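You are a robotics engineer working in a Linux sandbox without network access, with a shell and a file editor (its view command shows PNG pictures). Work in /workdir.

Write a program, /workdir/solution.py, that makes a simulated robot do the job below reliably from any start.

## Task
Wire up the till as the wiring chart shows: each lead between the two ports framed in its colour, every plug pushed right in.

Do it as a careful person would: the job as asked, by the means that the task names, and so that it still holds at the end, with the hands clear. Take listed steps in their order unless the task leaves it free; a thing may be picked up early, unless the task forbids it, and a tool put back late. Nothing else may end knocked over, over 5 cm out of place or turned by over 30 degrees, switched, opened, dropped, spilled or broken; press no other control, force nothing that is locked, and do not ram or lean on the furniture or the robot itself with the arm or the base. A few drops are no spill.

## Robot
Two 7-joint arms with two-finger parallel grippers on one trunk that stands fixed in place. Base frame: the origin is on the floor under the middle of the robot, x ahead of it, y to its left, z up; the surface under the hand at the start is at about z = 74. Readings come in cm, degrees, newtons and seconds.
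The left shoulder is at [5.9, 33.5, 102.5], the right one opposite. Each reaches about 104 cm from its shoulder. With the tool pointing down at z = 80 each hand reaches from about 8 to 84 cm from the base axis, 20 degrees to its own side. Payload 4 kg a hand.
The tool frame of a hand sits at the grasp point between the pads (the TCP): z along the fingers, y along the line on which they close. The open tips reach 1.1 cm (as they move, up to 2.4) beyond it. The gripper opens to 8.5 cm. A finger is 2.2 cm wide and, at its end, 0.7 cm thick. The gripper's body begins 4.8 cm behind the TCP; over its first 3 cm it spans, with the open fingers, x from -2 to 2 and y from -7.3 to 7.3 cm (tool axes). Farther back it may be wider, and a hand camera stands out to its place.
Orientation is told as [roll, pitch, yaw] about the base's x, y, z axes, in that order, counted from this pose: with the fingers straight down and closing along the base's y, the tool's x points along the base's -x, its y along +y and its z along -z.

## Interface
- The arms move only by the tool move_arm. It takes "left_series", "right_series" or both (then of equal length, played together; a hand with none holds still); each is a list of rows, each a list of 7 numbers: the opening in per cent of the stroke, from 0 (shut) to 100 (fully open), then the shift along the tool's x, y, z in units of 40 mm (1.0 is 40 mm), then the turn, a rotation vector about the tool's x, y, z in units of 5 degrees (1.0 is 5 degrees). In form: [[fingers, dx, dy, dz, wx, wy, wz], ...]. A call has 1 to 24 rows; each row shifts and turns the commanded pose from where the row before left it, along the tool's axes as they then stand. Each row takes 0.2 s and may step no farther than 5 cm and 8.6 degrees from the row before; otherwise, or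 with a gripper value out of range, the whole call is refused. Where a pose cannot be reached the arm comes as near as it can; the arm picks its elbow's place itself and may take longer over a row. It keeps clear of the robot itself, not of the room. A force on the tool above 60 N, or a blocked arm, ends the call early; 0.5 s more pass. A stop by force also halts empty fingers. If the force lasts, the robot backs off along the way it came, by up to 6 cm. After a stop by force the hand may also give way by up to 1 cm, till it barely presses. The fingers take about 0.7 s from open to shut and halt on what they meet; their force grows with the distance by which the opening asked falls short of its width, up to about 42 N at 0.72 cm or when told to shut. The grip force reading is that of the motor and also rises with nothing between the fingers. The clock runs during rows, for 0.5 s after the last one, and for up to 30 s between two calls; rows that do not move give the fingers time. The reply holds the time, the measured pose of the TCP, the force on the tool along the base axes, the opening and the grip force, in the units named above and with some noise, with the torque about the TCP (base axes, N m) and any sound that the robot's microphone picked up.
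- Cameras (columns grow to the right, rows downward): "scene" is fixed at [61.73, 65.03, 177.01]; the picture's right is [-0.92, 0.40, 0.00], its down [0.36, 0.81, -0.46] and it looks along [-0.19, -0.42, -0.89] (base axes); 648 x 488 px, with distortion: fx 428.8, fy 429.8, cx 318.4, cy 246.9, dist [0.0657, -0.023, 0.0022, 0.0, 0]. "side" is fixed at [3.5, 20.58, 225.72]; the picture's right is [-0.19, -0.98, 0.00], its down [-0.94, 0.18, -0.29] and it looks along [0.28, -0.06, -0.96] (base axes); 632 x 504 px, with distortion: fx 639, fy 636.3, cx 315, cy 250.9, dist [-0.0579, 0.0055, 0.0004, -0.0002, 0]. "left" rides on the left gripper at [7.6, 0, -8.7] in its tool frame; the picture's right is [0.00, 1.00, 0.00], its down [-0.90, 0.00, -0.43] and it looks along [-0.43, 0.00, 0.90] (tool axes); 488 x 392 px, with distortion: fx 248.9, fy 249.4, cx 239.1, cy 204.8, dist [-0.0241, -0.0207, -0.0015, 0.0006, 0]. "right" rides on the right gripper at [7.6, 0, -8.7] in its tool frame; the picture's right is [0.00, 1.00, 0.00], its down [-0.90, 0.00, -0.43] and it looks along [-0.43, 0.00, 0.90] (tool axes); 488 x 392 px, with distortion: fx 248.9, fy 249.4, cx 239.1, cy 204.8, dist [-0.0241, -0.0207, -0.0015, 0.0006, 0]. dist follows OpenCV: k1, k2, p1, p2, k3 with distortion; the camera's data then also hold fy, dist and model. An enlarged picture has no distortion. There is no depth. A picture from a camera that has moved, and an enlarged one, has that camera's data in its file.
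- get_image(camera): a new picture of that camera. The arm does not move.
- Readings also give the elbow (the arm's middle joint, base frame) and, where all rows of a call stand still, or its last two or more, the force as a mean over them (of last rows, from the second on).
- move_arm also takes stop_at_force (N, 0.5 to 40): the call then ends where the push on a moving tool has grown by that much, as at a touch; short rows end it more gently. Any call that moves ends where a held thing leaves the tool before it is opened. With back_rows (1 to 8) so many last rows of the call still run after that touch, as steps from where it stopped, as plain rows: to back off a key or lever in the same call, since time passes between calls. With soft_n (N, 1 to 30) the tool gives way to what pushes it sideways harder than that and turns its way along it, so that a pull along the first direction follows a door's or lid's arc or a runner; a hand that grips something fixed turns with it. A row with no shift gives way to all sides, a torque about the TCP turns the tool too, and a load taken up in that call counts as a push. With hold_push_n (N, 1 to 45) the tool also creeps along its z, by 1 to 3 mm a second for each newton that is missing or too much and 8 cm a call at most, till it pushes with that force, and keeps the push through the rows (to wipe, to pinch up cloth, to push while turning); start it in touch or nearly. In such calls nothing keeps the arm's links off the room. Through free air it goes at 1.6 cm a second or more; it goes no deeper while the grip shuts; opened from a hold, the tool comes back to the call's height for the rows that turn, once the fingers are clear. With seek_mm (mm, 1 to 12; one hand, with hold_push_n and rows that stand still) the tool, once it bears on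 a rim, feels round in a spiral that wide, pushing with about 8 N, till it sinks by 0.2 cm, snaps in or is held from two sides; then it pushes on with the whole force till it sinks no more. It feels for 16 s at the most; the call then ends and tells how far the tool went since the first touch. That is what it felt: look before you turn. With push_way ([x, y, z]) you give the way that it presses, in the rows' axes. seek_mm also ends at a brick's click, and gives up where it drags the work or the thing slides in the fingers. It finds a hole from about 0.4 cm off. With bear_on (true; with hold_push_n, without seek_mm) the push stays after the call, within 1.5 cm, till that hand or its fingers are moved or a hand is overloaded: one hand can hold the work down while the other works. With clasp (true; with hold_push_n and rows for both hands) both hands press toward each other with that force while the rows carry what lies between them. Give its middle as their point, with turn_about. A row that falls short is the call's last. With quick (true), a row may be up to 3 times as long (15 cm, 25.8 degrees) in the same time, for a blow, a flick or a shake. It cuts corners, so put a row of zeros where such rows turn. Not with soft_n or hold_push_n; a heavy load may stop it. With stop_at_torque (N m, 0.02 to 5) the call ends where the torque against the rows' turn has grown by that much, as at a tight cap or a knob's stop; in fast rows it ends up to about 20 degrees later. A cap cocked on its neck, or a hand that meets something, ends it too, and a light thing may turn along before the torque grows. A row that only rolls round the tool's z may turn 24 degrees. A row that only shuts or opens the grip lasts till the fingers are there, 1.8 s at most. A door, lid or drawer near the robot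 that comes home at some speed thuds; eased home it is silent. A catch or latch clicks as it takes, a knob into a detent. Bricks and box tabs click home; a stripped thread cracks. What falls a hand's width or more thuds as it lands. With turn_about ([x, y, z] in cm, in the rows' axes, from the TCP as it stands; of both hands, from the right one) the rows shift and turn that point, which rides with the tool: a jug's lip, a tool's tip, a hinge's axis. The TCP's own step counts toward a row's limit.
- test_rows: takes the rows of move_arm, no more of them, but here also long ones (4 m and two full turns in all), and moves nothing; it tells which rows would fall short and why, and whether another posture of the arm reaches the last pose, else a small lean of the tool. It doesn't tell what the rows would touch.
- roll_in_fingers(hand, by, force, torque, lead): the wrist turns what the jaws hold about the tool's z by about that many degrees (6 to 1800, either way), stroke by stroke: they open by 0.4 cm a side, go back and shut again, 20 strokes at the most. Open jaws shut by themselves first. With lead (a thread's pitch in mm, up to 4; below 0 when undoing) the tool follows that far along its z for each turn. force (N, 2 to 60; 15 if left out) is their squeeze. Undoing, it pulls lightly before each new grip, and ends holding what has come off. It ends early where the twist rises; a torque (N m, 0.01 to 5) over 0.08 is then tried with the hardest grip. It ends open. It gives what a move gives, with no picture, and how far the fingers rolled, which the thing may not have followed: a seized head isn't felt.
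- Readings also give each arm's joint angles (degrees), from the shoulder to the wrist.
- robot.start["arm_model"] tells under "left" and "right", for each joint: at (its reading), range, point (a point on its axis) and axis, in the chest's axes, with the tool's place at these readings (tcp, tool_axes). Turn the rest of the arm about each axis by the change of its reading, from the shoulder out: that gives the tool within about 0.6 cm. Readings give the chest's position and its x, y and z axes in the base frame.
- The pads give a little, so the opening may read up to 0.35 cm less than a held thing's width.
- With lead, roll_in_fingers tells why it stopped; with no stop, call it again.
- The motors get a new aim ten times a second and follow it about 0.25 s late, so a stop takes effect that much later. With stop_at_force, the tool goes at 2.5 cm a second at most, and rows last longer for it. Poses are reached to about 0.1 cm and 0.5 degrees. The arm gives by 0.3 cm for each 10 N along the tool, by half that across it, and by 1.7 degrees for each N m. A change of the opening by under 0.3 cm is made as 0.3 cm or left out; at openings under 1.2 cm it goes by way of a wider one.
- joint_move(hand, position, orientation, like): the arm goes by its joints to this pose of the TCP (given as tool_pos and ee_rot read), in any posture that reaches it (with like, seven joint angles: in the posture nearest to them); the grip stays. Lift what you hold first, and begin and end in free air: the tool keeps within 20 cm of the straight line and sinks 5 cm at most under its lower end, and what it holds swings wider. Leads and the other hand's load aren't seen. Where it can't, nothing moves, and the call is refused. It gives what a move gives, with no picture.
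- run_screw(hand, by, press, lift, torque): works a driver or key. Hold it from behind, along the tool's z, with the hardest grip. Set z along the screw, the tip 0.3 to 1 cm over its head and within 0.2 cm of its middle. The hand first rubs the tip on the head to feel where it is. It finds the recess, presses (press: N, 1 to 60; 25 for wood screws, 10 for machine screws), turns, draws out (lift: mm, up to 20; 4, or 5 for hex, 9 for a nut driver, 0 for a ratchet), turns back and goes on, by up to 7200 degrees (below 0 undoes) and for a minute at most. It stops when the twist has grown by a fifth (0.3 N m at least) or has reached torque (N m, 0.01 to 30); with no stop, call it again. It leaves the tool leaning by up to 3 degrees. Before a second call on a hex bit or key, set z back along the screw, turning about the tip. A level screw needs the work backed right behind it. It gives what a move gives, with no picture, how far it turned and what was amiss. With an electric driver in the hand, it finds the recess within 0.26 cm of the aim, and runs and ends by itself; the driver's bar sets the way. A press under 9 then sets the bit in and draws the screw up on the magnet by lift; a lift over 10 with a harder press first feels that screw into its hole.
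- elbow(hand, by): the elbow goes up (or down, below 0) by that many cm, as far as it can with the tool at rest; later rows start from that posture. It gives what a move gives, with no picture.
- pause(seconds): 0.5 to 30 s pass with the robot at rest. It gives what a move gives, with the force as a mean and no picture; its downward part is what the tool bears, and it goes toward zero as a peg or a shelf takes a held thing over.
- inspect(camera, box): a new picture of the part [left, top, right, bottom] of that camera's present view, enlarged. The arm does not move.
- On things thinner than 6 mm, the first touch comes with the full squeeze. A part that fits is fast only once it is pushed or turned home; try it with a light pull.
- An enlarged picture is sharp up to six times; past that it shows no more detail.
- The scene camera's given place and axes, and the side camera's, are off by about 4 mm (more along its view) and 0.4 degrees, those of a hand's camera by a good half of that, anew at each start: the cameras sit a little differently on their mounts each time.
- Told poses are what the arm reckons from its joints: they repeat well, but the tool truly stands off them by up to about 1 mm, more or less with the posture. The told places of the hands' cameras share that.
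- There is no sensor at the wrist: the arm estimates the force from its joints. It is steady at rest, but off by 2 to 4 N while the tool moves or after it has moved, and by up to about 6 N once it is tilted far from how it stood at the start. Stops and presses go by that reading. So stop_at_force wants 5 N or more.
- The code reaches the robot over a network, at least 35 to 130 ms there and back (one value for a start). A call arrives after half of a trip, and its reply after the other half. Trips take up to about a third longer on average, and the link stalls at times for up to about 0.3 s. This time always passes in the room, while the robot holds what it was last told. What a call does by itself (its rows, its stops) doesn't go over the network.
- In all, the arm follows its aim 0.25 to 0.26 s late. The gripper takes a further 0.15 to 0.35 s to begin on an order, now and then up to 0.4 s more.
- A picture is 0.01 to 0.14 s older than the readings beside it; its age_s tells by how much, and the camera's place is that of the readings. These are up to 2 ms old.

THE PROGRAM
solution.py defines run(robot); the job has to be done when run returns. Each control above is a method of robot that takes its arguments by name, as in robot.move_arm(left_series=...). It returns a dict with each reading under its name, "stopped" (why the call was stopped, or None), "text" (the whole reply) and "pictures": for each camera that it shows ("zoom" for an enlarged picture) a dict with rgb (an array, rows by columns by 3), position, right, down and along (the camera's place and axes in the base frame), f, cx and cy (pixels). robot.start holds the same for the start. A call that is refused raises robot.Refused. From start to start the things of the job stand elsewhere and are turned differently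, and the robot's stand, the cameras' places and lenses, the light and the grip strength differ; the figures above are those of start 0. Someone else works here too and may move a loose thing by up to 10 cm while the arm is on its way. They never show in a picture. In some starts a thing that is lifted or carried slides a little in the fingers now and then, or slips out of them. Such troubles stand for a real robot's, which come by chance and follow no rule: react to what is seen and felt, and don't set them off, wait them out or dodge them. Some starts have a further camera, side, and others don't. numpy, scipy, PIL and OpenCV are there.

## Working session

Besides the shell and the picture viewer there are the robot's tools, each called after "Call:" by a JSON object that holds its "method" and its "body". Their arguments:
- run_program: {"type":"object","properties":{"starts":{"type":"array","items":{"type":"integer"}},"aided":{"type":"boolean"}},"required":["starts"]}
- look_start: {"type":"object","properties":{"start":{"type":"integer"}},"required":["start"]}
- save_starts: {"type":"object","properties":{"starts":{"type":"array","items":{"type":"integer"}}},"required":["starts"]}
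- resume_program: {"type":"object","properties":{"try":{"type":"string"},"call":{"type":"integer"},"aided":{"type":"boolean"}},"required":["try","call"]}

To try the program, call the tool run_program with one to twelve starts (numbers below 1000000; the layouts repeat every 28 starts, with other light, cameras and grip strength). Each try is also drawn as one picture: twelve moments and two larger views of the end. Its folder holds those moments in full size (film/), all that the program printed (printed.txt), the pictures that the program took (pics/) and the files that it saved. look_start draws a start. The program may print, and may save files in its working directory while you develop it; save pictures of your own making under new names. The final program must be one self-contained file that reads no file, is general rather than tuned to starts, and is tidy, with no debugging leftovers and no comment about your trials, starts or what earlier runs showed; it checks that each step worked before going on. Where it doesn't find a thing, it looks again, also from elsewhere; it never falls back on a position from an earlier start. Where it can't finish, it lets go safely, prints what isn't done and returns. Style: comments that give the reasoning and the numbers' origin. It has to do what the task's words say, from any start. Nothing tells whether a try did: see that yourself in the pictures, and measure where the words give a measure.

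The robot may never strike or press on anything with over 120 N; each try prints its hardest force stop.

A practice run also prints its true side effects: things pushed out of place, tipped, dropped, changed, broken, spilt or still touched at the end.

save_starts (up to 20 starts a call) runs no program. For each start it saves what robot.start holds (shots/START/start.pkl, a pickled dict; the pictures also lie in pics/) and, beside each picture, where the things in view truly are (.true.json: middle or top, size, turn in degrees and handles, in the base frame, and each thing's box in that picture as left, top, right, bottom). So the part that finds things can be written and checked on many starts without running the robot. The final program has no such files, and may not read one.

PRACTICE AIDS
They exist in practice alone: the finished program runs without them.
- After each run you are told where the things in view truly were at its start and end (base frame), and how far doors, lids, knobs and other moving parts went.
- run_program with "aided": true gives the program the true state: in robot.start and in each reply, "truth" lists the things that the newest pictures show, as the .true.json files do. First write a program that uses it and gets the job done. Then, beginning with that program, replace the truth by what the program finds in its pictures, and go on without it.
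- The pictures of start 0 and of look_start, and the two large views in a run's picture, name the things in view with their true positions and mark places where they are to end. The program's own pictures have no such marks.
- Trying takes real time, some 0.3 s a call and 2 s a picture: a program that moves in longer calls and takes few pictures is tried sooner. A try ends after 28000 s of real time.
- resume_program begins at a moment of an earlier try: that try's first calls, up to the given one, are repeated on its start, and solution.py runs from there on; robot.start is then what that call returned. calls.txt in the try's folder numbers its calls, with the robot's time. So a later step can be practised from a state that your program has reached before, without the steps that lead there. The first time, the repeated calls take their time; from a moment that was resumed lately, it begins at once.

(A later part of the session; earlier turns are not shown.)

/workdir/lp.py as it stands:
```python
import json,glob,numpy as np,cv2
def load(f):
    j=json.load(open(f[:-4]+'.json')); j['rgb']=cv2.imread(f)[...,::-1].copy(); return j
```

```bash
cd /workdir && cat src/b_hand.py src/c_bench.py
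```

```text
# ---------------------------------------------------------------- the hands

FINGERS_DOWN = np.diag([-1.0, 1.0, -1.0])
STROKE = 8.55  # cm at an opening of 100 per cent
# Elbow up, wrist clear of its limits: the posture in which the whole table top is in reach.
HOME_JOINTS = [-10, 20, -10, 80, 5, 85, 150]


class Trouble(Exception):
    """A step didn't work; the caller looks again and tries anew."""


@dataclass
class Tool:
    """A pose of the TCP."""
    place: np.ndarray
    axes: np.ndarray

    @classmethod
    def at(cls, place, pitch, yaw):
        """Fingers down, leaning forward by -pitch, the hand's front facing along yaw."""
        return cls(np.array(place, float), turned(0, pitch, yaw) @ FINGERS_DOWN)

    def shifted(self, by):
        return Tool(self.place + by, self.axes)

    def pose(self):
        return np.r_[self.place, Rotation.from_matrix(self.axes).as_euler('xyz', degrees=True)]

    def turn_to(self, other):
        """Rotation vector in degrees, in this tool's axes."""
        return Rotation.from_matrix(self.axes.T @ other.axes).as_rotvec(degrees=True)

    def row_to(self, other, opening):
        shift = (other.place - self.place) @ self.axes
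        return [float(v) for v in (opening, *(shift / 4.0), *(self.turn_to(other) / 5.0))]


def hand_outline(gap):
    """Points on the hand's outer edges in the tool's axes, measured in one hand's picture of the other."""
    y = gap / 2
    profile = np.array([[1.1, y + 0.7, 2.4], [1.1, y + 1.3, 1.8], [1.3, y + 1.3, -1.4], [1.4, y + 2.9, -2.0],
                        [1.9, 6.7, -6.8], [3.6, 3.7, -10.0], [3.6, 3.7, -20.0]])
    edge = np.concatenate([np.linspace(a, b, 5) for a, b in zip(profile, profile[1:])])
    fittings = np.array([[-5.2, 1.8, -8.2], [-5.2, 1.8, -11.7], [8.8, 1.5, -8.2], [9.8, 1.5, -10.2]])
    half = np.r_[edge, edge * [-1, 1, 1], fittings]
    return np.r_[half, half * [1, -1, 1]]


class Hand:
    """One arm with its gripper and camera."""

    def __init__(self, robot, name):
        self.robot, self.name = robot, name
        self.side = 1 if name == 'left' else -1
        self.opening = 100.0
        self.take(robot.start)
        # Rows add to the commanded pose, which under load isn't the measured one, so it is kept here.
        self.aim = self.tool
        self.lens = robot.start['pictures'][name]
        first = View(self.lens)
        self.mount = (first.origin - self.tool.place) @ self.tool.axes
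        self.mount_axes = first.axes @ self.tool.axes
        self.mount_error = np.zeros(3)
        # The statement's figure, till the ports have given the height as this camera sees it.
        self.table = 74.0
        self.white = table_colour(first, self.table)

    def take(self, reply):
        self.tool = Tool(np.array(reply[self.name + '_tool_pos'], float),
                         turned(*reply[self.name + '_ee_rot']) @ FINGERS_DOWN)
        self.force = np.array(reply[self.name + '_force'], float)
        self.gap = reply[self.name + '_finger_gap']
        self.joints = np.array(reply[self.name + '_joint angles'], float)
        self.heard = ' '.join(line for line in reply['text'].splitlines() if line.startswith('heard'))
        self.stopped = reply['stopped']

    def send(self, rows, **options):
        self.take(self.robot.move_arm(**{self.name + '_series': rows}, **options))

    def move(self, *targets, step=4.0, rest=0, loaded=False, **options):
        """Go through the targets in straight lines, `step` cm to a row, and `rest` rows more.

        Raises Trouble where the arm is stopped or, unless it is `loaded`, falls short.
        """
        rows, here = [], self.aim
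        for target in targets:
            start, turn = here, here.turn_to(target)
            count = int(np.ceil(max(np.linalg.norm(target.place - start.place) / step,
                                    np.linalg.norm(turn) / min(8.0, 3.0 * step), 1e-3)))
            for share in np.arange(1, count + 1) / count:
                there = Tool(start.place + share * (target.place - start.place),
                             start.axes @ Rotation.from_rotvec(share * turn, degrees=True).as_matrix())
                rows.append(here.row_to(there, self.opening))
                here = there
        rows += [here.row_to(here, self.opening)] * rest
        for first in range(0, len(rows), 24):
            self.send(rows[first:first + 24], **options)
            if self.stopped:
                self.aim = self.tool
                raise Trouble(f'the {self.name} arm stopped: {self.stopped}')
        self.aim = here
        if not loaded and (np.linalg.norm(self.tool.place - here.place) > 1.0
                           or np.linalg.norm(self.tool.turn_to(here)) > 3.0):
            self.aim = self.tool
            raise Trouble(f'the {self.name} arm fell short')

    def feel(self, *targets):
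        """Move, but stop where anything resists with over 8 N.

        The reading jumps by some newtons when the arm moves, so a stop counts only if the force
        is still there at rest.
        """
        before = self.force
        for target in targets:
            for attempt in range(4):
                try:
                    self.move(target, step=2.0, stop_at_force=8.0)
                    break
                except Trouble:
                    note('   feel stop', self.force - before, self.stopped)
                    if 'left the tool' in str(self.stopped) or attempt == 3 or np.linalg.norm(self.force - before) > 6.0:
                        raise

    def settle(self, target, within):
        """Make up for the joints' friction, which leaves the tool up to 0.1 cm off its aim."""
        for _ in range(4):
            miss, turn = target.place - self.tool.place, self.tool.turn_to(target)
            if np.linalg.norm(miss) < within and np.linalg.norm(turn) < 0.5:
                break
            axes = self.aim.axes @ Rotation.from_rotvec(0.7 * turn, degrees=True).as_matrix()
            self.move(Tool(self.aim.place + 0.7 * miss, axes), rest=1)

    def open_to(self, gap):
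        self.opening = float(np.clip(100 * gap / STROKE, 0, 100))
        self.send([self.aim.row_to(self.aim, self.opening)])

    def reaches(self, *targets):
        """Whether straight moves through the targets, from where the tool is, stay in reach."""
        poses = (self.aim,) + targets
        rows = [a.row_to(b, self.opening) for a, b in zip(poses, poses[1:])]
        try:
            return 'fall short' not in self.robot.test_rows(**{self.name + '_series': rows})['text']
        except self.robot.Refused:
            return False

    def swing(self, target, like):
        """Go by the joints, into the posture nearest to `like`; False if the robot won't."""
        angles = Rotation.from_matrix(target.axes @ FINGERS_DOWN).as_euler('xyz', degrees=True)
        try:
            self.take(self.robot.joint_move(hand=self.name, position=target.place.tolist(),
                                            orientation=angles.tolist(), like=list(like)))
        except self.robot.Refused:
            return False
        self.aim = self.tool
        return not self.stopped

    def view(self, picture):
        """A View of this hand's picture, which also tells where the tool stood."""
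        told = View(picture)
        axes = Rotation.from_matrix(told.axes.T @ self.mount_axes).as_matrix()
        view = View(picture, axes @ self.mount_error)
        view.tool = Tool(told.origin - axes @ self.mount, axes)
        return view

    def look(self):
        return self.view(self.robot.get_image(camera=self.name)['pictures'][self.name])

    def pixel_of(self, point):
        right, down, along = self.mount_axes @ self.tool.axes.T
        origin = self.tool.place + self.tool.axes @ (self.mount + self.mount_error)
        return View(dict(self.lens, position=origin, right=right, down=down, along=along)).project(point)

    def zoom(self, point, times):
        """An enlarged picture round a point, or as nearly so as the camera's view allows."""
        size = np.array(self.lens['rgb'].shape[1::-1])
        half = size / (2 * times)
        middle = np.clip(self.pixel_of(point), half, size - half)
        box = [int(v) for v in (*(middle - half), *(middle + half))]
        return self.view(self.robot.inspect(camera=self.name, box=box)['pictures']['zoom'])

    def sight(self, point, times):
        return Sight(self.zoom(point, times), self.white)


# ---------------------------------------------------------------- the bench

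# Leaning forward, the hand's body and camera keep clear of the devices while the fingers
# still cover most of a plug's side.
PITCH = -12.0
TIP_REACH = 2.46  # of the finger tips beyond the TCP when nearly shut, felt on the table
GRIP_AT = 2.3     # from a plug's front to the middle of the pads
GRIPS = (GRIP_AT, 2.0, 2.6, 1.7)  # and the other places on its body that will do
SPARE = 0.8       # by which the fingers open wider than what they take
TABLE_DEPTH = 34  # before the devices' faces; the edge is some 3 cm farther
CROWDED = 0.015   # a cord right across the fingers' room takes up 0.15 of it


@dataclass(eq=False)
class Port:
    colour: str
    pose: np.ndarray
    seated: bool = False
    lost: bool = False         # it wasn't where it was last seen
    shift_first: bool = False  # its plug couldn't be taken as it lay
    tries: int = 0


@dataclass(eq=False)
class Plug:
    colour: str
    pose: np.ndarray
    score: float
    cord: np.ndarray = None
    hidden: bool = False  # only its cord was seen


def grip_pose(plug, kind, pitch=PITCH, back=GRIP_AT):
    """The tool's pose for holding a level plug, the tips' lowest corner 0.12 cm short of its underside."""
    lean = np.radians(pitch)
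    rise = TIP_REACH * np.cos(lean) + PAD * abs(np.sin(lean)) + 0.12 - kind.height / 2
    return Tool.at(backed(plug, back - rise * np.tan(lean), rise)[:3], pitch, plug[5])


def carried(pose, before, after):
    """Where a thing gets to that rides with the tool."""
    turn = after.axes @ before.axes.T
    angles = Rotation.from_matrix(turn @ turned(*pose[3:])).as_euler('xyz', degrees=True)
    return np.r_[after.place + turn @ (pose[:3] - before.place), angles]


@dataclass
class Hold:
    """A lead in the fingers: its plug's pose, and the tool's at the same moment.

    Held by the cord, the plug is reckoned to lie straight ahead, `slack` cm of cord away.
    """
    colour: str
    plug: np.ndarray
    tool: Tool
    slack: float = 0.0

    def plug_at(self, tool):
        return carried(self.plug, self.tool, tool)

    def tool_for(self, plug):
        turn = turned(*plug[3:]) @ turned(*self.plug[3:]).T
        return Tool(plug[:3] + turn @ (self.tool.place - self.plug[:3]), turn @ self.tool.axes)


class Bench:
    """What is known of the devices and leads, and the choices that follow from it."""

    def __init__(self, face):
        self.face, self.middle = face, 0.0  # x of the row of ports, and y of its middle
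        self.ports = []
        self.plugs = []       # the loose ones
        self.overview = None  # the pictures in which they were found

    def mate(self, port):
        return next((other for other in self.ports if other.colour == port.colour and other is not port), port)

    def face_at(self, y):
        """The x of the nearest device's face."""
        places = np.array([port.pose[:2] for port in self.ports])
        return places[np.abs(np.asarray(y)[..., None] - places[:, 1]).argmin(-1), 0]

    def port_moved(self, port, pose):
        """Note a port's new pose. The till's ports are 5.5 cm apart and move together; others are over 9 apart."""
        device = [port]
        for member in device:
            device += [other for other in self.ports
                       if other not in device and np.linalg.norm(other.pose[:2] - member.pose[:2]) < 6.2]
        old = port.pose
        for member in device:
            member.pose = np.r_[placed(pose, (member.pose[:3] - old[:3]) @ turned(*old[3:])), pose[3:]]
            member.lost = False

    def has_room(self, tool, gap):
        """Whether the hand can come down to this pose past the devices and the seated plugs.

        Each port stands for a block as wide and high as the printer, which is the largest device;
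        the two screens rise to 25 cm, set back from the faces.
        """
        points = tool.place + hand_outline(gap) @ tool.axes.T
        for port in self.ports:
            ahead, aside, up = ((points - port.pose[:3]) @ turned(*port.pose[3:])).T
            top = np.where(ahead > 2.0, 25.0, 12.0) - PORT_HEIGHT
            if np.any((ahead > -0.6) & (np.abs(aside) < 6.5) & (up < top)):
                return False
            if port.seated and np.any((ahead > -BODY - SLEEVE - 2.0) & (np.abs(aside) < 1.4) & (up < 1.3)):
                return False
        return True

    def other_end(self, plug, port):
        """The pose of the lead's other plug, as far as it is known."""
        loose = [other.pose for other in self.plugs if other.colour == plug.colour and other is not plug]
        return loose[0] if loose else self.mate(port).pose

    def hooked(self, plug, port):
        """How far along its cord a plug is caught up with a lead that is wired well to one side, or 0.

        Leads wired side by side have slack enough to cross anyhow. With 8 cm or more between
        their ports they would pull each other tight, and turn the devices.
        """
        own = (port.pose[1], self.mate(port).pose[1])
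        far = [other.colour for other in self.ports if other.seated and other.colour in other_than(port.colour)
               and min(abs(y - end.pose[1]) for y in own for end in (other, self.mate(other))) > 8.0
               and (other.pose[1] > own[0]) == (self.mate(other).pose[1] > own[0]) == (other.pose[1] > own[1])]
        # The white mask also takes in metal and blue rims, and the white lead's only neighbours share its ports' span.
        far = [colour for colour in far if colour != 'white']
        if not far:
            return 0.0
        crossings = np.flatnonzero(self.overview.amount(far, plug.cord[:int(20 / CORD_STEP)]) > 0.4)
        return (crossings[-1] + 1) * CORD_STEP if len(crossings) else 0.0

    def grips(self, plug):
        """The leans and places on the body at which the hand has room to take a plug."""
        kind = KINDS[plug.colour]
        return [(pitch, back) for pitch in (PITCH, -4.0, -20.0) for back in GRIPS
                if self.has_room(grip_pose(plug.pose, kind, pitch, back), kind.width + SPARE)]

    def awkward(self, plug, port):
        """Whether a plug has to be moved by its cord before it can be taken to its port."""
        return bool(plug.hidden or port.shift_first or not self.grips(plug) or self.hooked(plug, port))

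    def pairs(self):
        """Each loose plug with its port: right to right and left to left, so that no lead gets a loop."""
        for colour in KINDS:
            plugs = sorted((plug for plug in self.plugs if plug.colour == colour), key=lambda plug: plug.pose[1])
            ports = [port for port in self.ports if port.colour == colour and not port.seated]
            if len(plugs) == 1:
                ports.sort(key=lambda port: abs(port.pose[1] - plugs[0].pose[1]))
            yield from zip(plugs, ports)

    def cost(self, plug, port):
        """How much trouble it is likely to make to seat this plug next."""
        kind, end, mate = KINDS[plug.colour], self.other_end(plug, port), self.mate(port)
        crowd = min(crowding(self.overview, plug.colour, plug.pose, back, kind.width) for back in GRIPS)
        blocked = self.awkward(plug, port) or crowd + covered(self.overview, plug.colour, plug.pose) > CROWDED
        # Carried past the lead's other plug, it would lay a loop.
        loop = (port.pose[1] - end[1]) * np.sign(port.pose[1] - mate.pose[1]) < 4.0
        # The cord will run out from both plugs in a bow, and bury the plugs that lie under that.
        span = np.linalg.norm(port.pose[:2] - end[:2])
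        bulge = np.sqrt(max(CORD_LENGTH ** 2 - span ** 2, 0)) * 0.58
        knots = np.array([backed(pose, by)[:2] for pose, by in ((port.pose, 4), (port.pose, 4 + bulge), (end, 4 + bulge), (end, 4))])
        t = np.linspace(0, 1, 40)[:, None]
        bow = np.r_[[port.pose[:2]], np.c_[(1 - t) ** 3, 3 * t * (1 - t) ** 2, 3 * t * t * (1 - t), t ** 3][:30] @ knots]
        buried = sum(np.clip(2.5 - 0.5 * np.linalg.norm(bow - backed(other.pose, 2)[:2], axis=1).min(), 0, 1)
                     for other in self.plugs if other.colour != plug.colour)
        # A lead that goes far sweeps others along unless they are seated by then.
        way = abs(plug.pose[1] + end[1] - port.pose[1] - mate.pose[1]) / 2
        return 10 * blocked + 6 * loop + 2 * buried + 0.1 * way - 0.5 * mate.seated + 2 * port.tries

    def pinch_places(self, plug, port):
        """Lengths along a plug's cord with their poses, at which to take it, the best first."""
        beyond, places = self.hooked(plug, port), []
        for i in range(4, min(len(plug.cord) - 3, int(26 / CORD_STEP))):
            length, run = i * CORD_STEP, plug.cord[i - 3] - plug.cord[i + 3]
            pose = np.r_[plug.cord[i], 0, 0, yaw_of(run)]
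            if pose[0] > self.face - TABLE_DEPTH:
                bend = 6 * CORD_STEP - np.linalg.norm(run[:2])
                crowd = max(crowding(self.overview, plug.colour, pose, back, CORD) for back in (-0.5, 0.5))
                places.append((0.1 * length + 40 * crowd + 5 * bend + 4 * (length < beyond + 2), length, pose))
        return [place[1:] for place in sorted(places, key=lambda place: place[0])]

    def spots(self, plug, port, slack):
        """Poses in which to lay a plug down so that it is easy to take, the best first."""
        end, mate = self.other_end(plug, port), self.mate(port)
        side = np.sign(port.pose[1] - mate.pose[1])
        around = flat(np.arange(-BODY - 3.5, 2.6, 0.25), np.arange(-3.0, 3.01, 0.25))
        rivals = [other.pose[:2] for other in self.plugs if other is not plug]
        spots = []
        for off in np.arange(8, 25, 2):
            for y in port.pose[1] + np.arange(-24, 25, 2):
                for yaw in (0, -20, 20, -40, 40):
                    spot = np.array([self.face_at(y) - off, y, plug.pose[2], 0, 0, yaw])
                    grip = backed(spot, slack + BODY)[:2]
                    if grip[0] < max(self.face - TABLE_DEPTH, 28) or np.linalg.norm(grip - end[:2]) > 38 - slack:
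                        continue
                    points = placed(spot, around)
                    taken = (self.overview.amount(other_than(plug.colour), points) > 0.4) | ~self.overview.sees(points)
                    near = sum(np.linalg.norm(spot[:2] - rival) < 7 for rival in rivals)
                    spots.append((20 * taken.mean() + 2 * taken.any() + 2 * near + 3 * ((y - end[1]) * side < 8)
                                  + 0.04 * np.linalg.norm(spot[:2] - plug.pose[:2]) + 0.05 * abs(y - port.pose[1])
                                  + 0.05 * abs(off - 14) + 0.01 * abs(yaw) + 0.002 * abs(wrapped(yaw - plug.pose[5])), spot))
        return [spot for _, spot in sorted(spots, key=lambda spot: spot[0])]
```

```bash
cd /workdir && cat src/d_job.py | head -420
```

```text
# ---------------------------------------------------------------- the job

STAND_OFF = 3.5  # from here the socket shows between the fingers, just over the plug's tip
TRAVEL = 15.0    # height of the TCP over the table at which the fingers clear the devices' fronts
MOST_TRIES = 7   # for one port


def first_guess_of_faces(hands):
    """The x at which the light table gives way to the dark devices, straight before each camera."""
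    edges = []
    for hand in hands:
        view = View(hand.lens)
        x, y = np.meshgrid(np.arange(40.0, 85.0, 0.5), view.origin[1] + np.arange(-8.0, 8.0))
        light = read(view.rgb[..., 0], view.project(np.stack([x, y, 0 * x + hand.table], -1)))
        dark = ndimage.maximum_filter1d(light, 5, axis=1) < 0.5 * hand.white[0]
        edges += [x[0, row.argmax()] - 1.0 for row in dark if row.any()]
    return float(np.median(edges)) if edges else 60.0


class Job:
    def __init__(self, robot):
        self.hands = [Hand(robot, 'right'), Hand(robot, 'left')]
        self.bench = Bench(first_guess_of_faces(self.hands))

    # ------------------------------------------------------------ getting about

    def hands_for(self, y):
        """Both hands, the one on this side first."""
        return self.hands if y < 0 else self.hands[::-1]

    def make_room(self, hand, *ys):
        """Keep the other hand 28 cm off these places: each is 15 cm wide, and the forearms splay."""
        other = self.hands[1 - self.hands.index(hand)]
        y = max(ys, key=lambda y: y * other.side)
        if (other.tool.place[1] - y) * other.side < 28:
            self.travel(other, self.lookout(other, y + other.side * 30))

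    def path_to(self, hand, target):
        """Up, across and down, so that the fingers pass over everything."""
        if np.linalg.norm((target.place - hand.aim.place)[:2]) < 2.0 and np.linalg.norm(hand.aim.turn_to(target)) < 20:
            return [target]
        high = hand.table + TRAVEL
        return [tool.shifted((high - tool.place[2]) * UP) for tool in (hand.aim, target) if tool.place[2] < high] + [target]

    def travel(self, hand, target):
        """Bring an empty hand to a pose in free air, by way of its home posture if need be."""
        if not hand.reaches(*self.path_to(hand, target)):
            self.go_home(hand)
        hand.move(*self.path_to(hand, target), rest=1)

    def go_home(self, hand):
        """The home pose is 30 cm over the table, higher than the till's screen."""
        home = Tool.at([45, hand.side * 24, hand.table + 32], 0, 0)
        if hand.tool.place[2] < home.place[2] - 6:
            try:
                hand.move(hand.aim.shifted((home.place[2] - 4 - hand.aim.place[2]) * UP))
            except Trouble:
                if hand.tool.place[2] < hand.table + 20:
                    raise
        if not hand.swing(home, HOME_JOINTS):
            hand.move(home)

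    def lookout(self, hand, y, ahead=0.0):
        """A pose from which the camera looks down on the whole depth of table before the devices."""
        middle = self.bench.face - TABLE_DEPTH / 2 + 1
        camera = np.array([np.clip(middle + ahead, 34, 52), y, hand.table + 44])
        # The part of the picture that the fingers leave free is centred 8 degrees off the tool's z.
        tool = Tool.at(camera, 8.0 - np.degrees(np.arctan2(middle - camera[0], 44)), 0)
        return tool.shifted(-tool.axes @ hand.mount)

    # ------------------------------------------------------------ finding the ports

    def check_camera(self, hand):
        """Measure where the camera really sits, with bare table behind the finger tips."""
        hand.open_to(STROKE * CHECK_OPENING / 100)
        for y, pitch in ((22, 15), (28, 20), (16, 25), (34, 10)):
            self.travel(hand, Tool.at([max(self.bench.face - 14, 38), hand.side * y, hand.table + 18], pitch, 0))
            view = hand.zoom(hand.tool.place + 1.3 * hand.tool.axes[:, 2], 3)
            error = camera_error(view, view.tool.pose(), hand.gap)
            note('camera', hand.name, error, view=view)
            if error is not None:
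                hand.mount_error = error
                return

    def ports_near(self, hand, x, y, half_width, known):
        """The ports that show round (x, y) from 30 cm off, but for the `known` ones: colour and pose of each."""
        self.make_room(hand, y)
        self.travel(hand, Tool.at([max(x - 9.5, 41), y, hand.table + 20.5], -15, 0))
        view = hand.look()
        found, tried = [], 0
        for pose, _ in find_frames(view, hand.table, hand.white, (x - 9, x + 7), (y - half_width, y + half_width)):
            # The keys and the top edges of the devices line up behind the ports, and score less.
            if any(abs(pose[1] - port.pose[1]) < 3.5 for port in known + found):
                continue
            view = hand.zoom(pose[:3], 5)
            pose, share = fit_port(view, pose, None, (1, 1, 0.5, 0, 0, 10), search=(0.9, 0.6))
            colour = frame_colour(view, pose, hand.white)
            note('port', colour, pose, share, view=view)
            if share > 0.7 and sum(port.colour == colour for port in known + found) < 2:
                found.append(Port(colour, pose))
            tried += 1
            if tried == 8 or len(known + found) == 2 * len(KINDS):
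                break
        return found

    def find_ports(self):
        """Look along the row of devices, and again from other places till all ten ports are known."""
        bench = self.bench
        for ahead, out in ((0, 24), (0, 10), (0, 38), (7, 24), (-7, 24), (7, 10), (-7, 10), (7, 38), (-7, 38)):
            for hand in self.hands:
                if len(bench.ports) < 2 * len(KINDS):
                    with suppress(Trouble):
                        bench.ports += self.ports_near(hand, bench.face + ahead, hand.side * out - 2, 26, bench.ports)
        bench.ports.sort(key=lambda port: port.pose[1])
        if bench.ports:
            bench.face, _, height = np.median([port.pose[:3] for port in bench.ports], axis=0)
            bench.middle = (bench.ports[0].pose[1] + bench.ports[-1].pose[1]) / 2
            for hand in self.hands:
                hand.table = height - PORT_HEIGHT
        note('table', self.hands[0].table, 'face', bench.face, bench.middle)

    def find_again(self, port):
        """Look for a port whose device has moved."""
        bench = self.bench
        known = [other for other in bench.ports if other is not port and np.linalg.norm(other.pose[:2] - port.pose[:2]) > 9]
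        for ahead, aside in ((0, 0), (0, 7), (0, -7), (-8, 0)):
            x, y = port.pose[:2] + [ahead, aside]
            found = self.ports_near(self.hands_for(y)[0], x, y, 13, [bench.mate(port)] + known[:0])
            found = [other.pose for other in found if other.colour == port.colour]
            if found:
                bench.port_moved(port, np.r_[found[0][:2], port.pose[2], found[0][3:]])
                return
        raise Trouble(f'a {port.colour} port is not to be found')

    def gauge_table(self, hand):
        """Take the table's height from a port seen as closely as when plugging in.

        A frame's size gives its distance to about 0.03 cm from there, and to 0.2 cm from afar.
        """
        ports = sorted(self.bench.ports, key=lambda port: abs(port.pose[1] - self.bench.middle - hand.side * 14))
        for port in ports[:3]:
            kind = KINDS[port.colour]
            self.make_room(hand, port.pose[1])
            self.travel(hand, grip_pose(backed(port.pose, STAND_OFF + 1, 1.5), kind))
            view = hand.zoom(port.pose[:3], 4)
            pose, share = fit_port(view, port.pose, kind, (1, 1, 1, 0, 0, 3))
            note('gauge', hand.name, pose, share, view=view)
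            if share > 0.8:
                hand.table = pose[2] - PORT_HEIGHT
                return

    # ------------------------------------------------------------ finding the plugs

    def plugs_in(self, hand, sight, places, colour):
        """The loose plugs of one colour that a picture shows at these places."""
        places = places[places[:, 0] < self.bench.face_at(places[:, 1]) + 0.5]
        # A seated plug seems to lie where the line of sight through it meets the table.
        origin = sight.view.origin
        for port in self.bench.ports:
            if port.seated and port.colour == colour:
                body = backed(port.pose, BODY / 2 + 0.3)[:3]
                seems = origin + (body - origin) * (origin[2] - hand.table - 0.6) / (origin[2] - body[2])
                places = places[np.linalg.norm(places - seems[:2], axis=1) > 2.6]
        return [Plug(colour, pose, score) for pose, score in find_plugs(sight, colour, hand.table, places)]

    def survey(self):
        """Find the loose plugs and trace their cords, looking from more places while some are missing."""
        bench = self.bench
        wanted = {colour: sum(port.colour == colour and not port.seated for port in bench.ports) for colour in KINDS}
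        places = np.mgrid[bench.face - TABLE_DEPTH - 2:bench.face + 4:0.15,
                          bench.middle - 58:bench.middle + 62:0.15].reshape(2, -1).T
        sights, seen = [], []
        for out, ahead in ((24, 0), (42, 0), (10, -6), (28, 8)):
            for hand in self.hands:
                y = bench.middle + hand.side * out
                with suppress(Trouble):
                    self.make_room(hand, y)
                    self.travel(hand, self.lookout(hand, y, ahead))
                    sights.append(hand.sight([bench.face - TABLE_DEPTH, y, hand.table], 1.5))
                    seen += [plug for colour in KINDS if wanted[colour]
                             for plug in self.plugs_in(hand, sights[-1], places, colour)]
            bench.plugs = []
            for plug in sorted(seen, key=lambda plug: -plug.score):
                alike = [other for other in bench.plugs if other.colour == plug.colour]
                if len(alike) < wanted[plug.colour] and all(
                        np.linalg.norm(backed(other.pose, BODY / 2)[:2] - backed(plug.pose, BODY / 2)[:2]) > 1.7
                        for other in alike):
                    bench.plugs.append(plug)
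            if len(bench.plugs) == sum(wanted.values()):
                break
        if not sights:
            raise Trouble('neither hand got to where it can see the table')
        bench.overview, table = Overview(sights), self.hands[0].table
        for plug in bench.plugs:
            plug.cord = trace_cord(bench.overview, plug.colour, plug.pose, table)
        # A plug that doesn't show is at the far end of the cord from the one that does.
        for colour in KINDS:
            ends = [plug.pose for plug in bench.plugs if plug.colour == colour]
            ends += [port.pose for port in bench.ports if port.colour == colour and port.seated]
            if len(ends) == 1 and wanted[colour]:
                cord = trace_cord(bench.overview, colour, ends[0], table)[::-1]
                if len(cord) * CORD_STEP > CORD_LENGTH / 2:
                    end = np.r_[cord[0, :2], table + KINDS[colour].height / 2, 0, 0, yaw_of(cord[0] - cord[2])]
                    bench.plugs.append(Plug(colour, backed(end, -BODY - SLEEVE), 0.0, cord, hidden=True))
        note_survey(bench)

    # ------------------------------------------------------------ taking a plug

    def plan(self, plug, port):
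        """A hand and a lean with which both the plug and its port are in reach, or None."""
        kind = KINDS[plug.colour]
        for hand in self.hands_for(plug.pose[1] + port.pose[1]):
            self.make_room(hand, plug.pose[1], port.pose[1])
            for pitch in dict.fromkeys(pitch for pitch, _ in self.bench.grips(plug)):
                grip, seat = grip_pose(plug.pose, kind, pitch), grip_pose(port.pose, kind, pitch)
                over, ready = grip.shifted(7 * UP), seat.shifted(-STAND_OFF * heading(port.pose[5]))
                if hand.reaches(*self.path_to(hand, over), grip, grip.shifted(12 * UP), ready.shifted(9 * UP), ready,
                                seat.shifted(heading(port.pose[5]))):
                    return hand, pitch
        return None

    def close_look(self, hand, plug, pitch):
        """Hover over a plug and correct its pose. Returns where on its body the fingers have room, or None."""
        kind = KINDS[plug.colour]
        hand.open_to(kind.width + SPARE)
        for _ in range(3):
            self.travel(hand, grip_pose(plug.pose, kind, pitch).shifted(7 * UP))
            sight = hand.sight(backed(plug.pose, BODY)[:3], 1.8)
            near = backed(plug.pose, BODY / 2)[:2] + np.mgrid[-3:3:0.1, -3:3:0.1].reshape(2, -1).T
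            plugs = self.plugs_in(hand, sight, near, plug.colour)
            if not plugs:
                note('close: none', view=sight.view)
                if sight.amount([plug.colour], placed(plug.pose, flat(np.linspace(-BODY, 0, 12), (0,)))).mean() > 0.25:
                    return None
                raise Trouble(f'the {plug.colour} plug is not where it was')
            pose, share = fit_plug(sight, plug.colour, plugs[0].pose, (1, 1, 0, 0, 0, 10))
            moved, turn = np.linalg.norm(pose[:2] - plug.pose[:2]), abs(wrapped(pose[5] - plug.pose[5]))
            note('close', plug.colour, pose, share, 'moved', moved, turn, 'covered %.3f' % covered(sight, plug.colour, pose), [round(crowding(sight, plug.colour, pose, back, kind.width, close=True), 3) for back in GRIPS], view=sight.view)
            if turn > 60 or share < 0.5 or covered(sight, plug.colour, pose) > CROWDED:
                return None
            plug.pose = pose
            if moved < 1.5 and turn < 15:
                return next((back for lean, back in self.bench.grips(plug) if lean == pitch
                             and crowding(sight, plug.colour, pose, back, kind.width, close=True) < CROWDED), None)
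        return None

    def see_held(self, hand, colour, pose):
        """The pose of the plug in the fingers, from a picture that also shows what lies ahead of it."""
        sight = hand.sight(placed(pose, [-0.7, 0.0, 0.5]), 2.7)
        pose, share = fit_plug(sight, colour, carried(pose, hand.tool, sight.view.tool), (0.7, 0.5, 0, 0, 0, 0.3),
                               (0.8, 0.4, 0.2, 0.1))
        return sight, pose, share

    def close_on(self, hand, grip):
        """Come down on something and shut the fingers."""
        hand.feel(grip.shifted(0.3 * UP))
        hand.move(grip, step=0.5, rest=1)
        hand.settle(grip, 0.12)
        hand.open_to(0)

    def grasp(self, hand, colour, pose, pitch, back):
        """Take a plug from above, and note where it sits in the fingers."""
        kind = KINDS[colour]
        self.close_on(hand, grip_pose(pose, kind, pitch, back))
        # The pads square the plug up and centre it.
        closing = hand.tool.axes[:, 1]
        centred = np.r_[pose[:3] - ((pose[:3] - hand.tool.place) @ closing) * closing, 0, 0, yaw_of(closing) - 90]
        sight, seen, share = self.see_held(hand, colour, centred)
        note('grasp', colour, 'gap', hand.gap, hand.force, (seen - centred)[:3] @ turned(*centred[3:]), share, 'covered %.3f' % covered(sight, colour, seen), view=sight.view)
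        if abs(hand.gap - kind.width) > 0.15 or covered(sight, colour, seen) > 0.04:
            raise Trouble(f'the fingers did not close on the {colour} plug alone')
        return Hold(colour, seen, sight.view.tool)

    def let_go(self, hand, width):
        """Take the load off the arm, open and rise straight up."""
        with suppress(Trouble):
            hand.move(hand.tool, step=0.5, rest=1, loaded=True)
        hand.open_to(width + SPARE)
        hand.move(hand.aim.shifted(6 * UP), step=1.5)

    # ------------------------------------------------------------ moving a plug to a better place

    def pinch(self, plug, port):
        """Take a plug's cord at the nearest place that is clear. Returns the hand and its hold."""
        tried = []
        for length, pose in self.bench.pinch_places(plug, port):
            if len(tried) == 8:
                break
            if any(abs(length - other) < 2.0 for other in tried):
                continue
            # The cord is round, so the hand may as well face the other way. Upright, the whole
            # of each finger tip gets down to it.
            flips = sorted((0, 180), key=lambda flip: abs(wrapped(pose[5] + flip - 30)))
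            flips = [flip for flip in flips if self.bench.has_room(
                Tool.at(np.r_[pose[:2], self.hands[0].table + TIP_REACH], 0, pose[5] + flip), CORD + SPARE)]
            if flips:
                tried.append(length)
            for hand, flip in product(self.hands_for(pose[1]), flips):
                def grip(pose):
                    return Tool.at(np.r_[pose[:2], hand.table + TIP_REACH + 0.03], 0, pose[5] + flip)
                self.make_room(hand, pose[1])
                if not hand.reaches(*self.path_to(hand, grip(pose).shifted(7 * UP)), grip(pose)):
                    continue
                hand.open_to(CORD + SPARE)
                self.travel(hand, grip(pose).shifted(7 * UP))
                sight = hand.sight(pose[:3], 1.8)
                found = find_cord(sight, plug.colour, pose)
                crowd = 1 if found is None else crowding(sight, plug.colour, found, 0, CORD, close=True)
                note('pinch', hand.name, length, flip, pose, found, 'crowd %.3f' % crowd, view=sight.view)
                if crowd > CROWDED:
                    break
                hand.move(grip(found).shifted(7 * UP))
                self.close_on(hand, grip(found))
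                ahead = np.r_[backed(found, -length - SLEEVE - BODY)[:2], plug.pose[2], 0, 0, found[5]]
                return hand, Hold(plug.colour, ahead, grip(found), length)
        raise Trouble(f'the {plug.colour} cord can be taken nowhere')

    def lay_down(self, hand, hold, plug, port):
        """Lay a held lead's plug on clear table, drawing it backward so that it trails straight."""
        high = max(hand.aim.place[2], hand.table + TRAVEL - 3)
        for spot in self.bench.spots(plug, port, hold.slack)[:60:3]:
            down = hold.tool_for(spot).shifted(0.1 * UP)
            over = down.shifted((high - down.place[2]) * UP + 0.8 * hold.slack * heading(spot[5]))
            low = down.shifted(1.0 * UP + 0.25 * hold.slack * heading(spot[5]))
            path = [hand.aim.shifted((high - hand.aim.place[2]) * UP), over, low, down]
            self.make_room(hand, down.place[1])
            if self.bench.has_room(down, 3.0) and hand.reaches(*path):
                note('lay down', spot)
                hand.feel(*path)
                return
        hand.feel(hold.tool.shifted((hand.aim.place[2] - hold.tool.place[2]) * UP), hold.tool.shifted(0.3 * UP))

    def shift(self, plug, port):
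        """Draw a plug out by its cord from wherever it lies, and lay it down in the open."""
        note('== shift', plug.colour, plug.pose, 'hidden', plug.hidden, 'hooked', self.bench.hooked(plug, port), 'grips', len(self.bench.grips(plug)))
        port.shift_first = False
        hand, hold = self.pinch(plug, port)
        note('pinched', hand.gap, hand.force, view=hand.look())
        try:
            # Backward first, so that the plug comes out from under what lies on it; then up, till it hangs free.
            back = -heading(hold.plug[5])
            out = hand.aim.shifted(4 * back + 0.6 * UP)
            up = out.shifted(3 * back + min(hold.slack + 6, 14) * UP)
            if not (self.bench.has_room(out, CORD) and self.bench.has_room(up, CORD) and hand.reaches(out, up)):
                out, up = hand.aim, hand.aim.shifted(min(hold.slack + 8, 16) * UP)
            hand.feel(out, up)
            note('lifted', hand.gap, hand.force, view=hand.look())
            self.lay_down(hand, hold, plug, port)
        finally:
            self.let_go(hand, CORD)

    # ------------------------------------------------------------ plugging in

    def line_up(self, hand, hold, port):
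        """From the stand-off, see where the plug now sits in the fingers and measure the port beyond it."""
        sight, seen, share = self.see_held(hand, hold.colour, hold.plug_at(hand.tool))
        expected = hold.plug_at(sight.view.tool)
        slid = (seen - expected)[:3] @ heading(expected[5])
        note('held', hand.gap, 'slid', slid, share, 'covered %.3f' % covered(sight, hold.colour, seen), view=sight.view)
        hold.plug = backed(hold.plug, -slid)
        prior = np.r_[port.pose[:2], hand.table + PORT_HEIGHT, port.pose[3:]]
        pose, share = fit_port(sight.view, prior, KINDS[hold.colour], (1, 1, 0, 0, 0, 3), part=0.55, search=(1.2, 0.7))
        note('gap port', pose - prior, share, view=sight.view)
        if share < 0.55:
            port.lost = True
            raise Trouble(f'the {port.colour} port is not where it was')
        self.bench.port_moved(port, pose)

    def push(self, hand, hold, port):
        """Push the plug at the port in small steps; True if it snapped in."""
        kind, way = KINDS[hold.colour], heading(port.pose[5])
        rest, advance = hand.force, 0.6
        log = []
        while True:
            hand.move(hand.aim.shifted(advance * way), step=0.2, loaded=True)
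            force = (rest - hand.force) @ way
            depth = (hold.plug_at(hand.tool)[:3] - port.pose[:3]) @ way
            log.append('%.2f/%.0f' % (depth, force))
            # A loose device slides back to its rail first. A tip that has missed stands on the face.
            if 'snap' in hand.heard or force > 46 or depth > 4.5 or (force > 14 and depth < -0.65 * kind.tip):
                break
            advance = 0.3
        note('push', ' '.join(log), hand.heard, hand.force - rest, hand.gap)
        if depth > 0.25:
            self.bench.port_moved(port, backed(port.pose, 0.1 - depth))
        return 'snap' in hand.heard

    def plug_in(self, hand, hold, port):
        """Carry a held plug to its port and push it home."""
        kind = KINDS[hold.colour]
        ready = hold.tool_for(backed(port.pose, STAND_OFF))
        # Carried high, half the cord hangs in the air instead of raking over the other leads.
        hand.feel(*(tool.shifted((hand.table + TRAVEL - tool.place[2]) * UP) for tool in (hand.aim, ready)), ready)
        for lift in (0.0, 0.12, -0.12):
            self.line_up(hand, hold, port)
            start = hold.tool_for(backed(port.pose, kind.tip + 0.3, lift))
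            hand.move(start, step=0.8, rest=1)
            hand.settle(start, 0.04)
            if self.push(hand, hold, port):
                return
            hand.feel(hold.tool_for(backed(port.pose, STAND_OFF)))
        raise Trouble(f'the {port.colour} plug did not go in')

    def connect(self, plug, port):
        """Seat a plug; False if it can't be taken as it lies."""
        plan = self.plan(plug, port)
        note('==', plug.colour, plan and (plan[0].name, plan[1]), plug.pose, port.pose)
        if plan is None:
            return False
        hand, pitch = plan
        back = self.close_look(hand, plug, pitch)
        if back is None:
            return False
        width = KINDS[plug.colour].width
        try:
            port.shift_first = True
            hold = self.grasp(hand, plug.colour, plug.pose, pitch, back)
            port.shift_first = False
```

```bash
cd /workdir && cat src/d_job.py | tail -n +421; cat src/z_dev.py; cat build.sh; cat sh.py
```

```text
            try:
                self.plug_in(hand, hold, port)
            except Trouble:
                if abs(hand.gap - width) < 0.3:
                    self.lay_down(hand, hold, plug, port)
                raise
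        finally:
            self.let_go(hand, width)
        port.seated = True
        self.check(port, hand)
        return True

    # ------------------------------------------------------------ checking

    def plug_in_port(self, hand, port):
        """The pose of the plug that stands in a port, or None."""
        kind = KINDS[port.colour]
        for _ in range(2):
            self.make_room(hand, port.pose[1])
            self.travel(hand, grip_pose(port.pose, kind).shifted(6 * UP))
            sight = hand.sight(backed(port.pose, 1.0)[:3], 3)
            prior = np.r_[port.pose[:2], hand.table + PORT_HEIGHT, port.pose[3:]]
            pose, share = fit_port(sight.view, prior, None, (1, 1, 0, 0, 0, 3), search=(1.2, 0.9))
            note('seat port', pose - prior, share, view=sight.view)
            if share > 0.45:
                self.bench.port_moved(port, pose)
                fits = [fit_plug(sight, port.colour, backed(pose, out), (1, 0.2, 0, 0, 0, 3)) for out in (0.0, 0.7)]
                plug, share = max(fits, key=lambda found: found[1])
                note('seat plug', plug - pose, share, view=sight.view)
                return plug if share > 0.5 and np.linalg.norm(plug[:2] - pose[:2]) < kind.tip + 0.2 else None
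            self.find_again(port)
        raise Trouble(f'the {port.colour} port does not show clearly')

    def check(self, port, hand=None):
        """See that a port's plug is right in, and push it home if it stands off the face."""
        hand, kind = hand or self.hands_for(port.pose[1])[0], KINDS[port.colour]
        hand.open_to(kind.width + SPARE)
        plug = self.plug_in_port(hand, port)
        port.seated = plug is not None
        # The catch takes 0.3 cm short of home, and the picture is good to half of that.
        if port.seated and (port.pose - plug)[:3] @ heading(port.pose[5]) > 0.2:
            try:
                self.push(hand, self.grasp(hand, port.colour, plug, PITCH, GRIP_AT), port)
            finally:
                self.let_go(hand, kind.width)
            port.seated = self.plug_in_port(hand, port) is not None

    def step(self):
        """Look at the table and deal with one plug; False if there is none to deal with."""
        bench = self.bench
        for port in bench.ports:
            if port.lost:
                self.find_again(port)
        self.survey()
        for port in bench.ports:
            body = placed(port.pose, flat((-1.2, -2.0, -2.8), (0,)))
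            if port.seated and bench.overview.sees(body).all() and bench.overview.amount([port.colour], body).mean() < 0.3:
                note('seated plug missing', port.colour, port.pose)
                self.check(port)
                return True
        pairs = [(plug, port) for plug, port in bench.pairs() if port.tries < MOST_TRIES]
        if not pairs:
            return False
        note('costs', ' '.join('%s%.0f:%.1f' % (p.colour[0], p.pose[1], bench.cost(p, q)) for p, q in pairs))
        plug, port = min(pairs, key=lambda pair: bench.cost(*pair))
        port.tries += 1
        if FORCE_SHIFT and port.tries == 1: port.shift_first = True
        if bench.awkward(plug, port) or not self.connect(plug, port):
            self.shift(plug, port)
            port.tries -= 0.9
        return True

    def run(self):
        bench = self.bench
        for hand in self.hands:
            self.go_home(hand)
        for hand in self.hands:
            self.check_camera(hand)
        self.find_ports()
        for hand in self.hands:
            self.gauge_table(hand)
        for _ in range(ROUNDS):
            try:
                if all(port.seated for port in bench.ports):
                    for port in bench.ports:
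                        self.check(port)
                    if all(port.seated for port in bench.ports):
                        break
                if not self.step():
                    break
            except Trouble as trouble:
                note('TROUBLE', trouble)
        for hand in self.hands:
            self.travel(hand, self.lookout(hand, bench.middle + hand.side * 24))
            hand.look()
        print('seated', sum(port.seated for port in bench.ports))


def run(robot):
    Job(robot).run()


# ---- development only
_log = open('log.txt', 'w'); _n = [0]; _calls = [0]
np.set_printoptions(precision=2, suppress=True, linewidth=200)
_fit = fit
def fit(view, pose, slack, outline, locate, reaches):
    last = []
    def spy(p):
        last[:] = outline(p); return last
    pose, seen = _fit(view, pose, slack, spy, locate, reaches)
    P = placed(pose, last[0])
    view.dbg = view.project(P) + last[1] * (last[2] * view.scale(P))[:, None], seen
    return pose, seen
def note(*a, view=None):
    tag = ''
    if view is not None:
        _n[0] += 1; tag = ' #%d' % _n[0]
        im = np.clip(view.rgb, 0, 255).astype(np.uint8).copy()
        for p, ok in zip(*getattr(view, 'dbg', ((), ()))):
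            cv2.circle(im, (int(round(p[0])), int(round(p[1]))), 1, (0, 255, 255) if ok else (255, 0, 255), -1)
        cv2.imwrite('n%03d.jpg' % _n[0], im[..., ::-1])
    print('[%d]' % _calls[0], *['%.2f' % x if isinstance(x, (float, np.floating)) else x for x in a], tag, file=_log, flush=True)
_run = run
class _Spy:
    def __init__(s, r): s._r = r
    def __getattr__(s, k):
        v = getattr(s._r, k)
        if k in ('start', 'Refused'): return v
        def f(**kw):
            _calls[0] += 1
            r = v(**kw)
            t = r.get('text', '')
            if 'heard' in t or r.get('stopped'): note('   ~', k, r.get('stopped'), [l for l in t.splitlines() if l.startswith('heard')])
            return r
        return f
def run(robot):
    try:
        _run(_Spy(robot))
    except Exception:
        import traceback; note(traceback.format_exc()); raise
FORCE_SHIFT = False
ROUNDS = 30
def note_survey(bench):
    ims = []
    for s in bench.overview.sights[:2]:
        im = np.clip(s.view.rgb, 0, 255).astype(np.uint8).copy()
        for p in bench.plugs:
            for q in s.view.project(p.cord)[::2]: cv2.circle(im, (int(round(q[0])), int(round(q[1]))), 0, (0, 0, 0), -1)
            cv2.circle(im, tuple(int(x) for x in s.view.project(p.pose[:3])), 3, (255, 0, 255), 1)
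        ims.append(im[:350])
    class V: rgb = np.concatenate(ims, 1)
    note('survey', len(bench.overview.sights), ' '.join('%s(%.0f,%.0f,%.0f|%.1f|%.0f)' % (p.colour[0], *p.pose[[0, 1, 5]], p.score, len(p.cord) * .5)
                            for p in sorted(bench.plugs, key=lambda p: p.pose[1])), view=V)
cd /workdir; cat src/a_vision.py src/b_hand.py src/c_bench.py src/d_job.py src/z_dev.py > solution.py; python -m py_compile solution.py; wc -l solution.py
import sys,cv2,glob,numpy as np
from mont import mont
# usage: sh.py cols run:n,c317,f3,045_zoom ...   n: overlay, cN: last picture at or before call N, fN: film frame
def pic_of_call(run,c):
    calls=[int(l.split()[0]) for l in open(f'runs/{run}/calls.txt') if 'inspect' in l or 'get_image' in l]
    pics=sorted((p for p in glob.glob(f'runs/{run}/pics/*.png') if '/000_' not in p),key=lambda p:int(p.split('/')[-1].split('_')[0]))
    calls=calls[len(calls)-len(pics):]
    return pics[max(i for i,k in enumerate(calls) if k<=c)]
if __name__=='__main__':
    ims=[]
    for a in sys.argv[2:]:
        run,ns=a.split(':')
        for n in ns.split(','):
            if n.isdigit(): f=f'runs/{run}/n{int(n):03d}.jpg'
            elif n[0]=='c': f=pic_of_call(run,int(n[1:]))
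            elif n[0]=='f': f=sorted(glob.glob(f'runs/{run}/film/*'))[int(n[1:])]
            else: f=f'runs/{run}/pics/{n}.png'
            im=cv2.imread(f)[...,::-1].copy(); cv2.putText(im,run[4:]+' '+n,(4,16),0,.5,(255,0,255),2); ims.append(im)
    mont(ims,int(sys.argv[1]),'view/a.png')
```

```bash
cd /workdir && sh build.sh && ls runs | tail -20 && ls shots | head -50 | tr '\n' ' ' && cat t4.py && cat mont.py
```

```text
1546 solution.py
011_start0
011_start15
012_start1
012_start10
012_start12
012_start14
012_start17
012_start22
012_start4
012_start5
013_start0
014_start0
014_start1
014_start10
014_start5
015_start5
016_start5
017_start5
018_start5
019_start5
0 1 10 11 12 13 14 15 16 17 18 19 2 20 21 22 23 24 25 26 27 3 4 5 6 7 8 9 import sys,re,numpy as np,cv2
exec(open('src/a_vision.py').read())
from mont import mont
from lp import load
from sh import pic_of_call
ims=[]
for a in sys.argv[1:]:
    r,c,face=a.split(':'); c=int(c); face=float(face)
    vs=[View(load(pic_of_call(r,k))) for k in (c-3,c)]
    Ss=[Sight(v,table_colour(v,74)) for v in vs]; O=Overview(Ss)
    places=np.mgrid[face-35:face+1:0.15,-60:60:0.15].reshape(2,-1).T
    out=[cv2.resize(v.rgb[:350].astype(np.uint8),None,fx=2,fy=2,interpolation=cv2.INTER_CUBIC) for v in vs]
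    for col in KINDS:
        ps=sorted([p for S in Ss for p in find_plugs(S,col,74,places)],key=lambda p:-p[1])
        if not ps: continue
        cord=trace_cord(O,col,ps[0][0],74)
        ov=lying_over(O,col,cord)
        print(a,col,len(cord)/2,{k:np.unique(np.round(v)).tolist() for k,v in ov.items()})
        for k,L in ov.items():
            for l in L:
                for v,im in zip(vs,out): cv2.circle(im,tuple(int(2*x+1) for x in v.project(cord[int(round(l*2))])),9,dict(white=(0,0,0),red=(255,0,0),green=(0,160,0),blue=(0,0,255),yellow=(255,255,0))[k],1)
    ims+=out
mont(ims,2,'view/a.png')
import pickle,sys,numpy as np
from PIL import Image
def mont(ims,cols,out):
    h=max(i.shape[0] for i in ims); w=max(i.shape[1] for i in ims)
    rows=(len(ims)+cols-1)//cols
    M=np.zeros((rows*h,cols*w,3),np.uint8)
    for k,i in enumerate(ims):
        M[k//cols*h:k//cols*h+i.shape[0],k%cols*w:k%cols*w+i.shape[1]]=i
    Image.fromarray(M).save(out)
if __name__=='__main__':
    for g in range(0,28,12):
        ims=[pickle.load(open(f'shots/{s}/start.pkl','rb'))['pictures']['right']['rgb'] for s in range(g,min(g+12,28))]
        mont(ims,4,f'view/r{g}.png')
```

```bash
cd /workdir && ls runs/014_start1 | head -5; python sh.py 2 014_start0:f0,f11 014_start5:f0,f11
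```

```text
calls.txt
film
film.png
log.txt
n001.jpg
```

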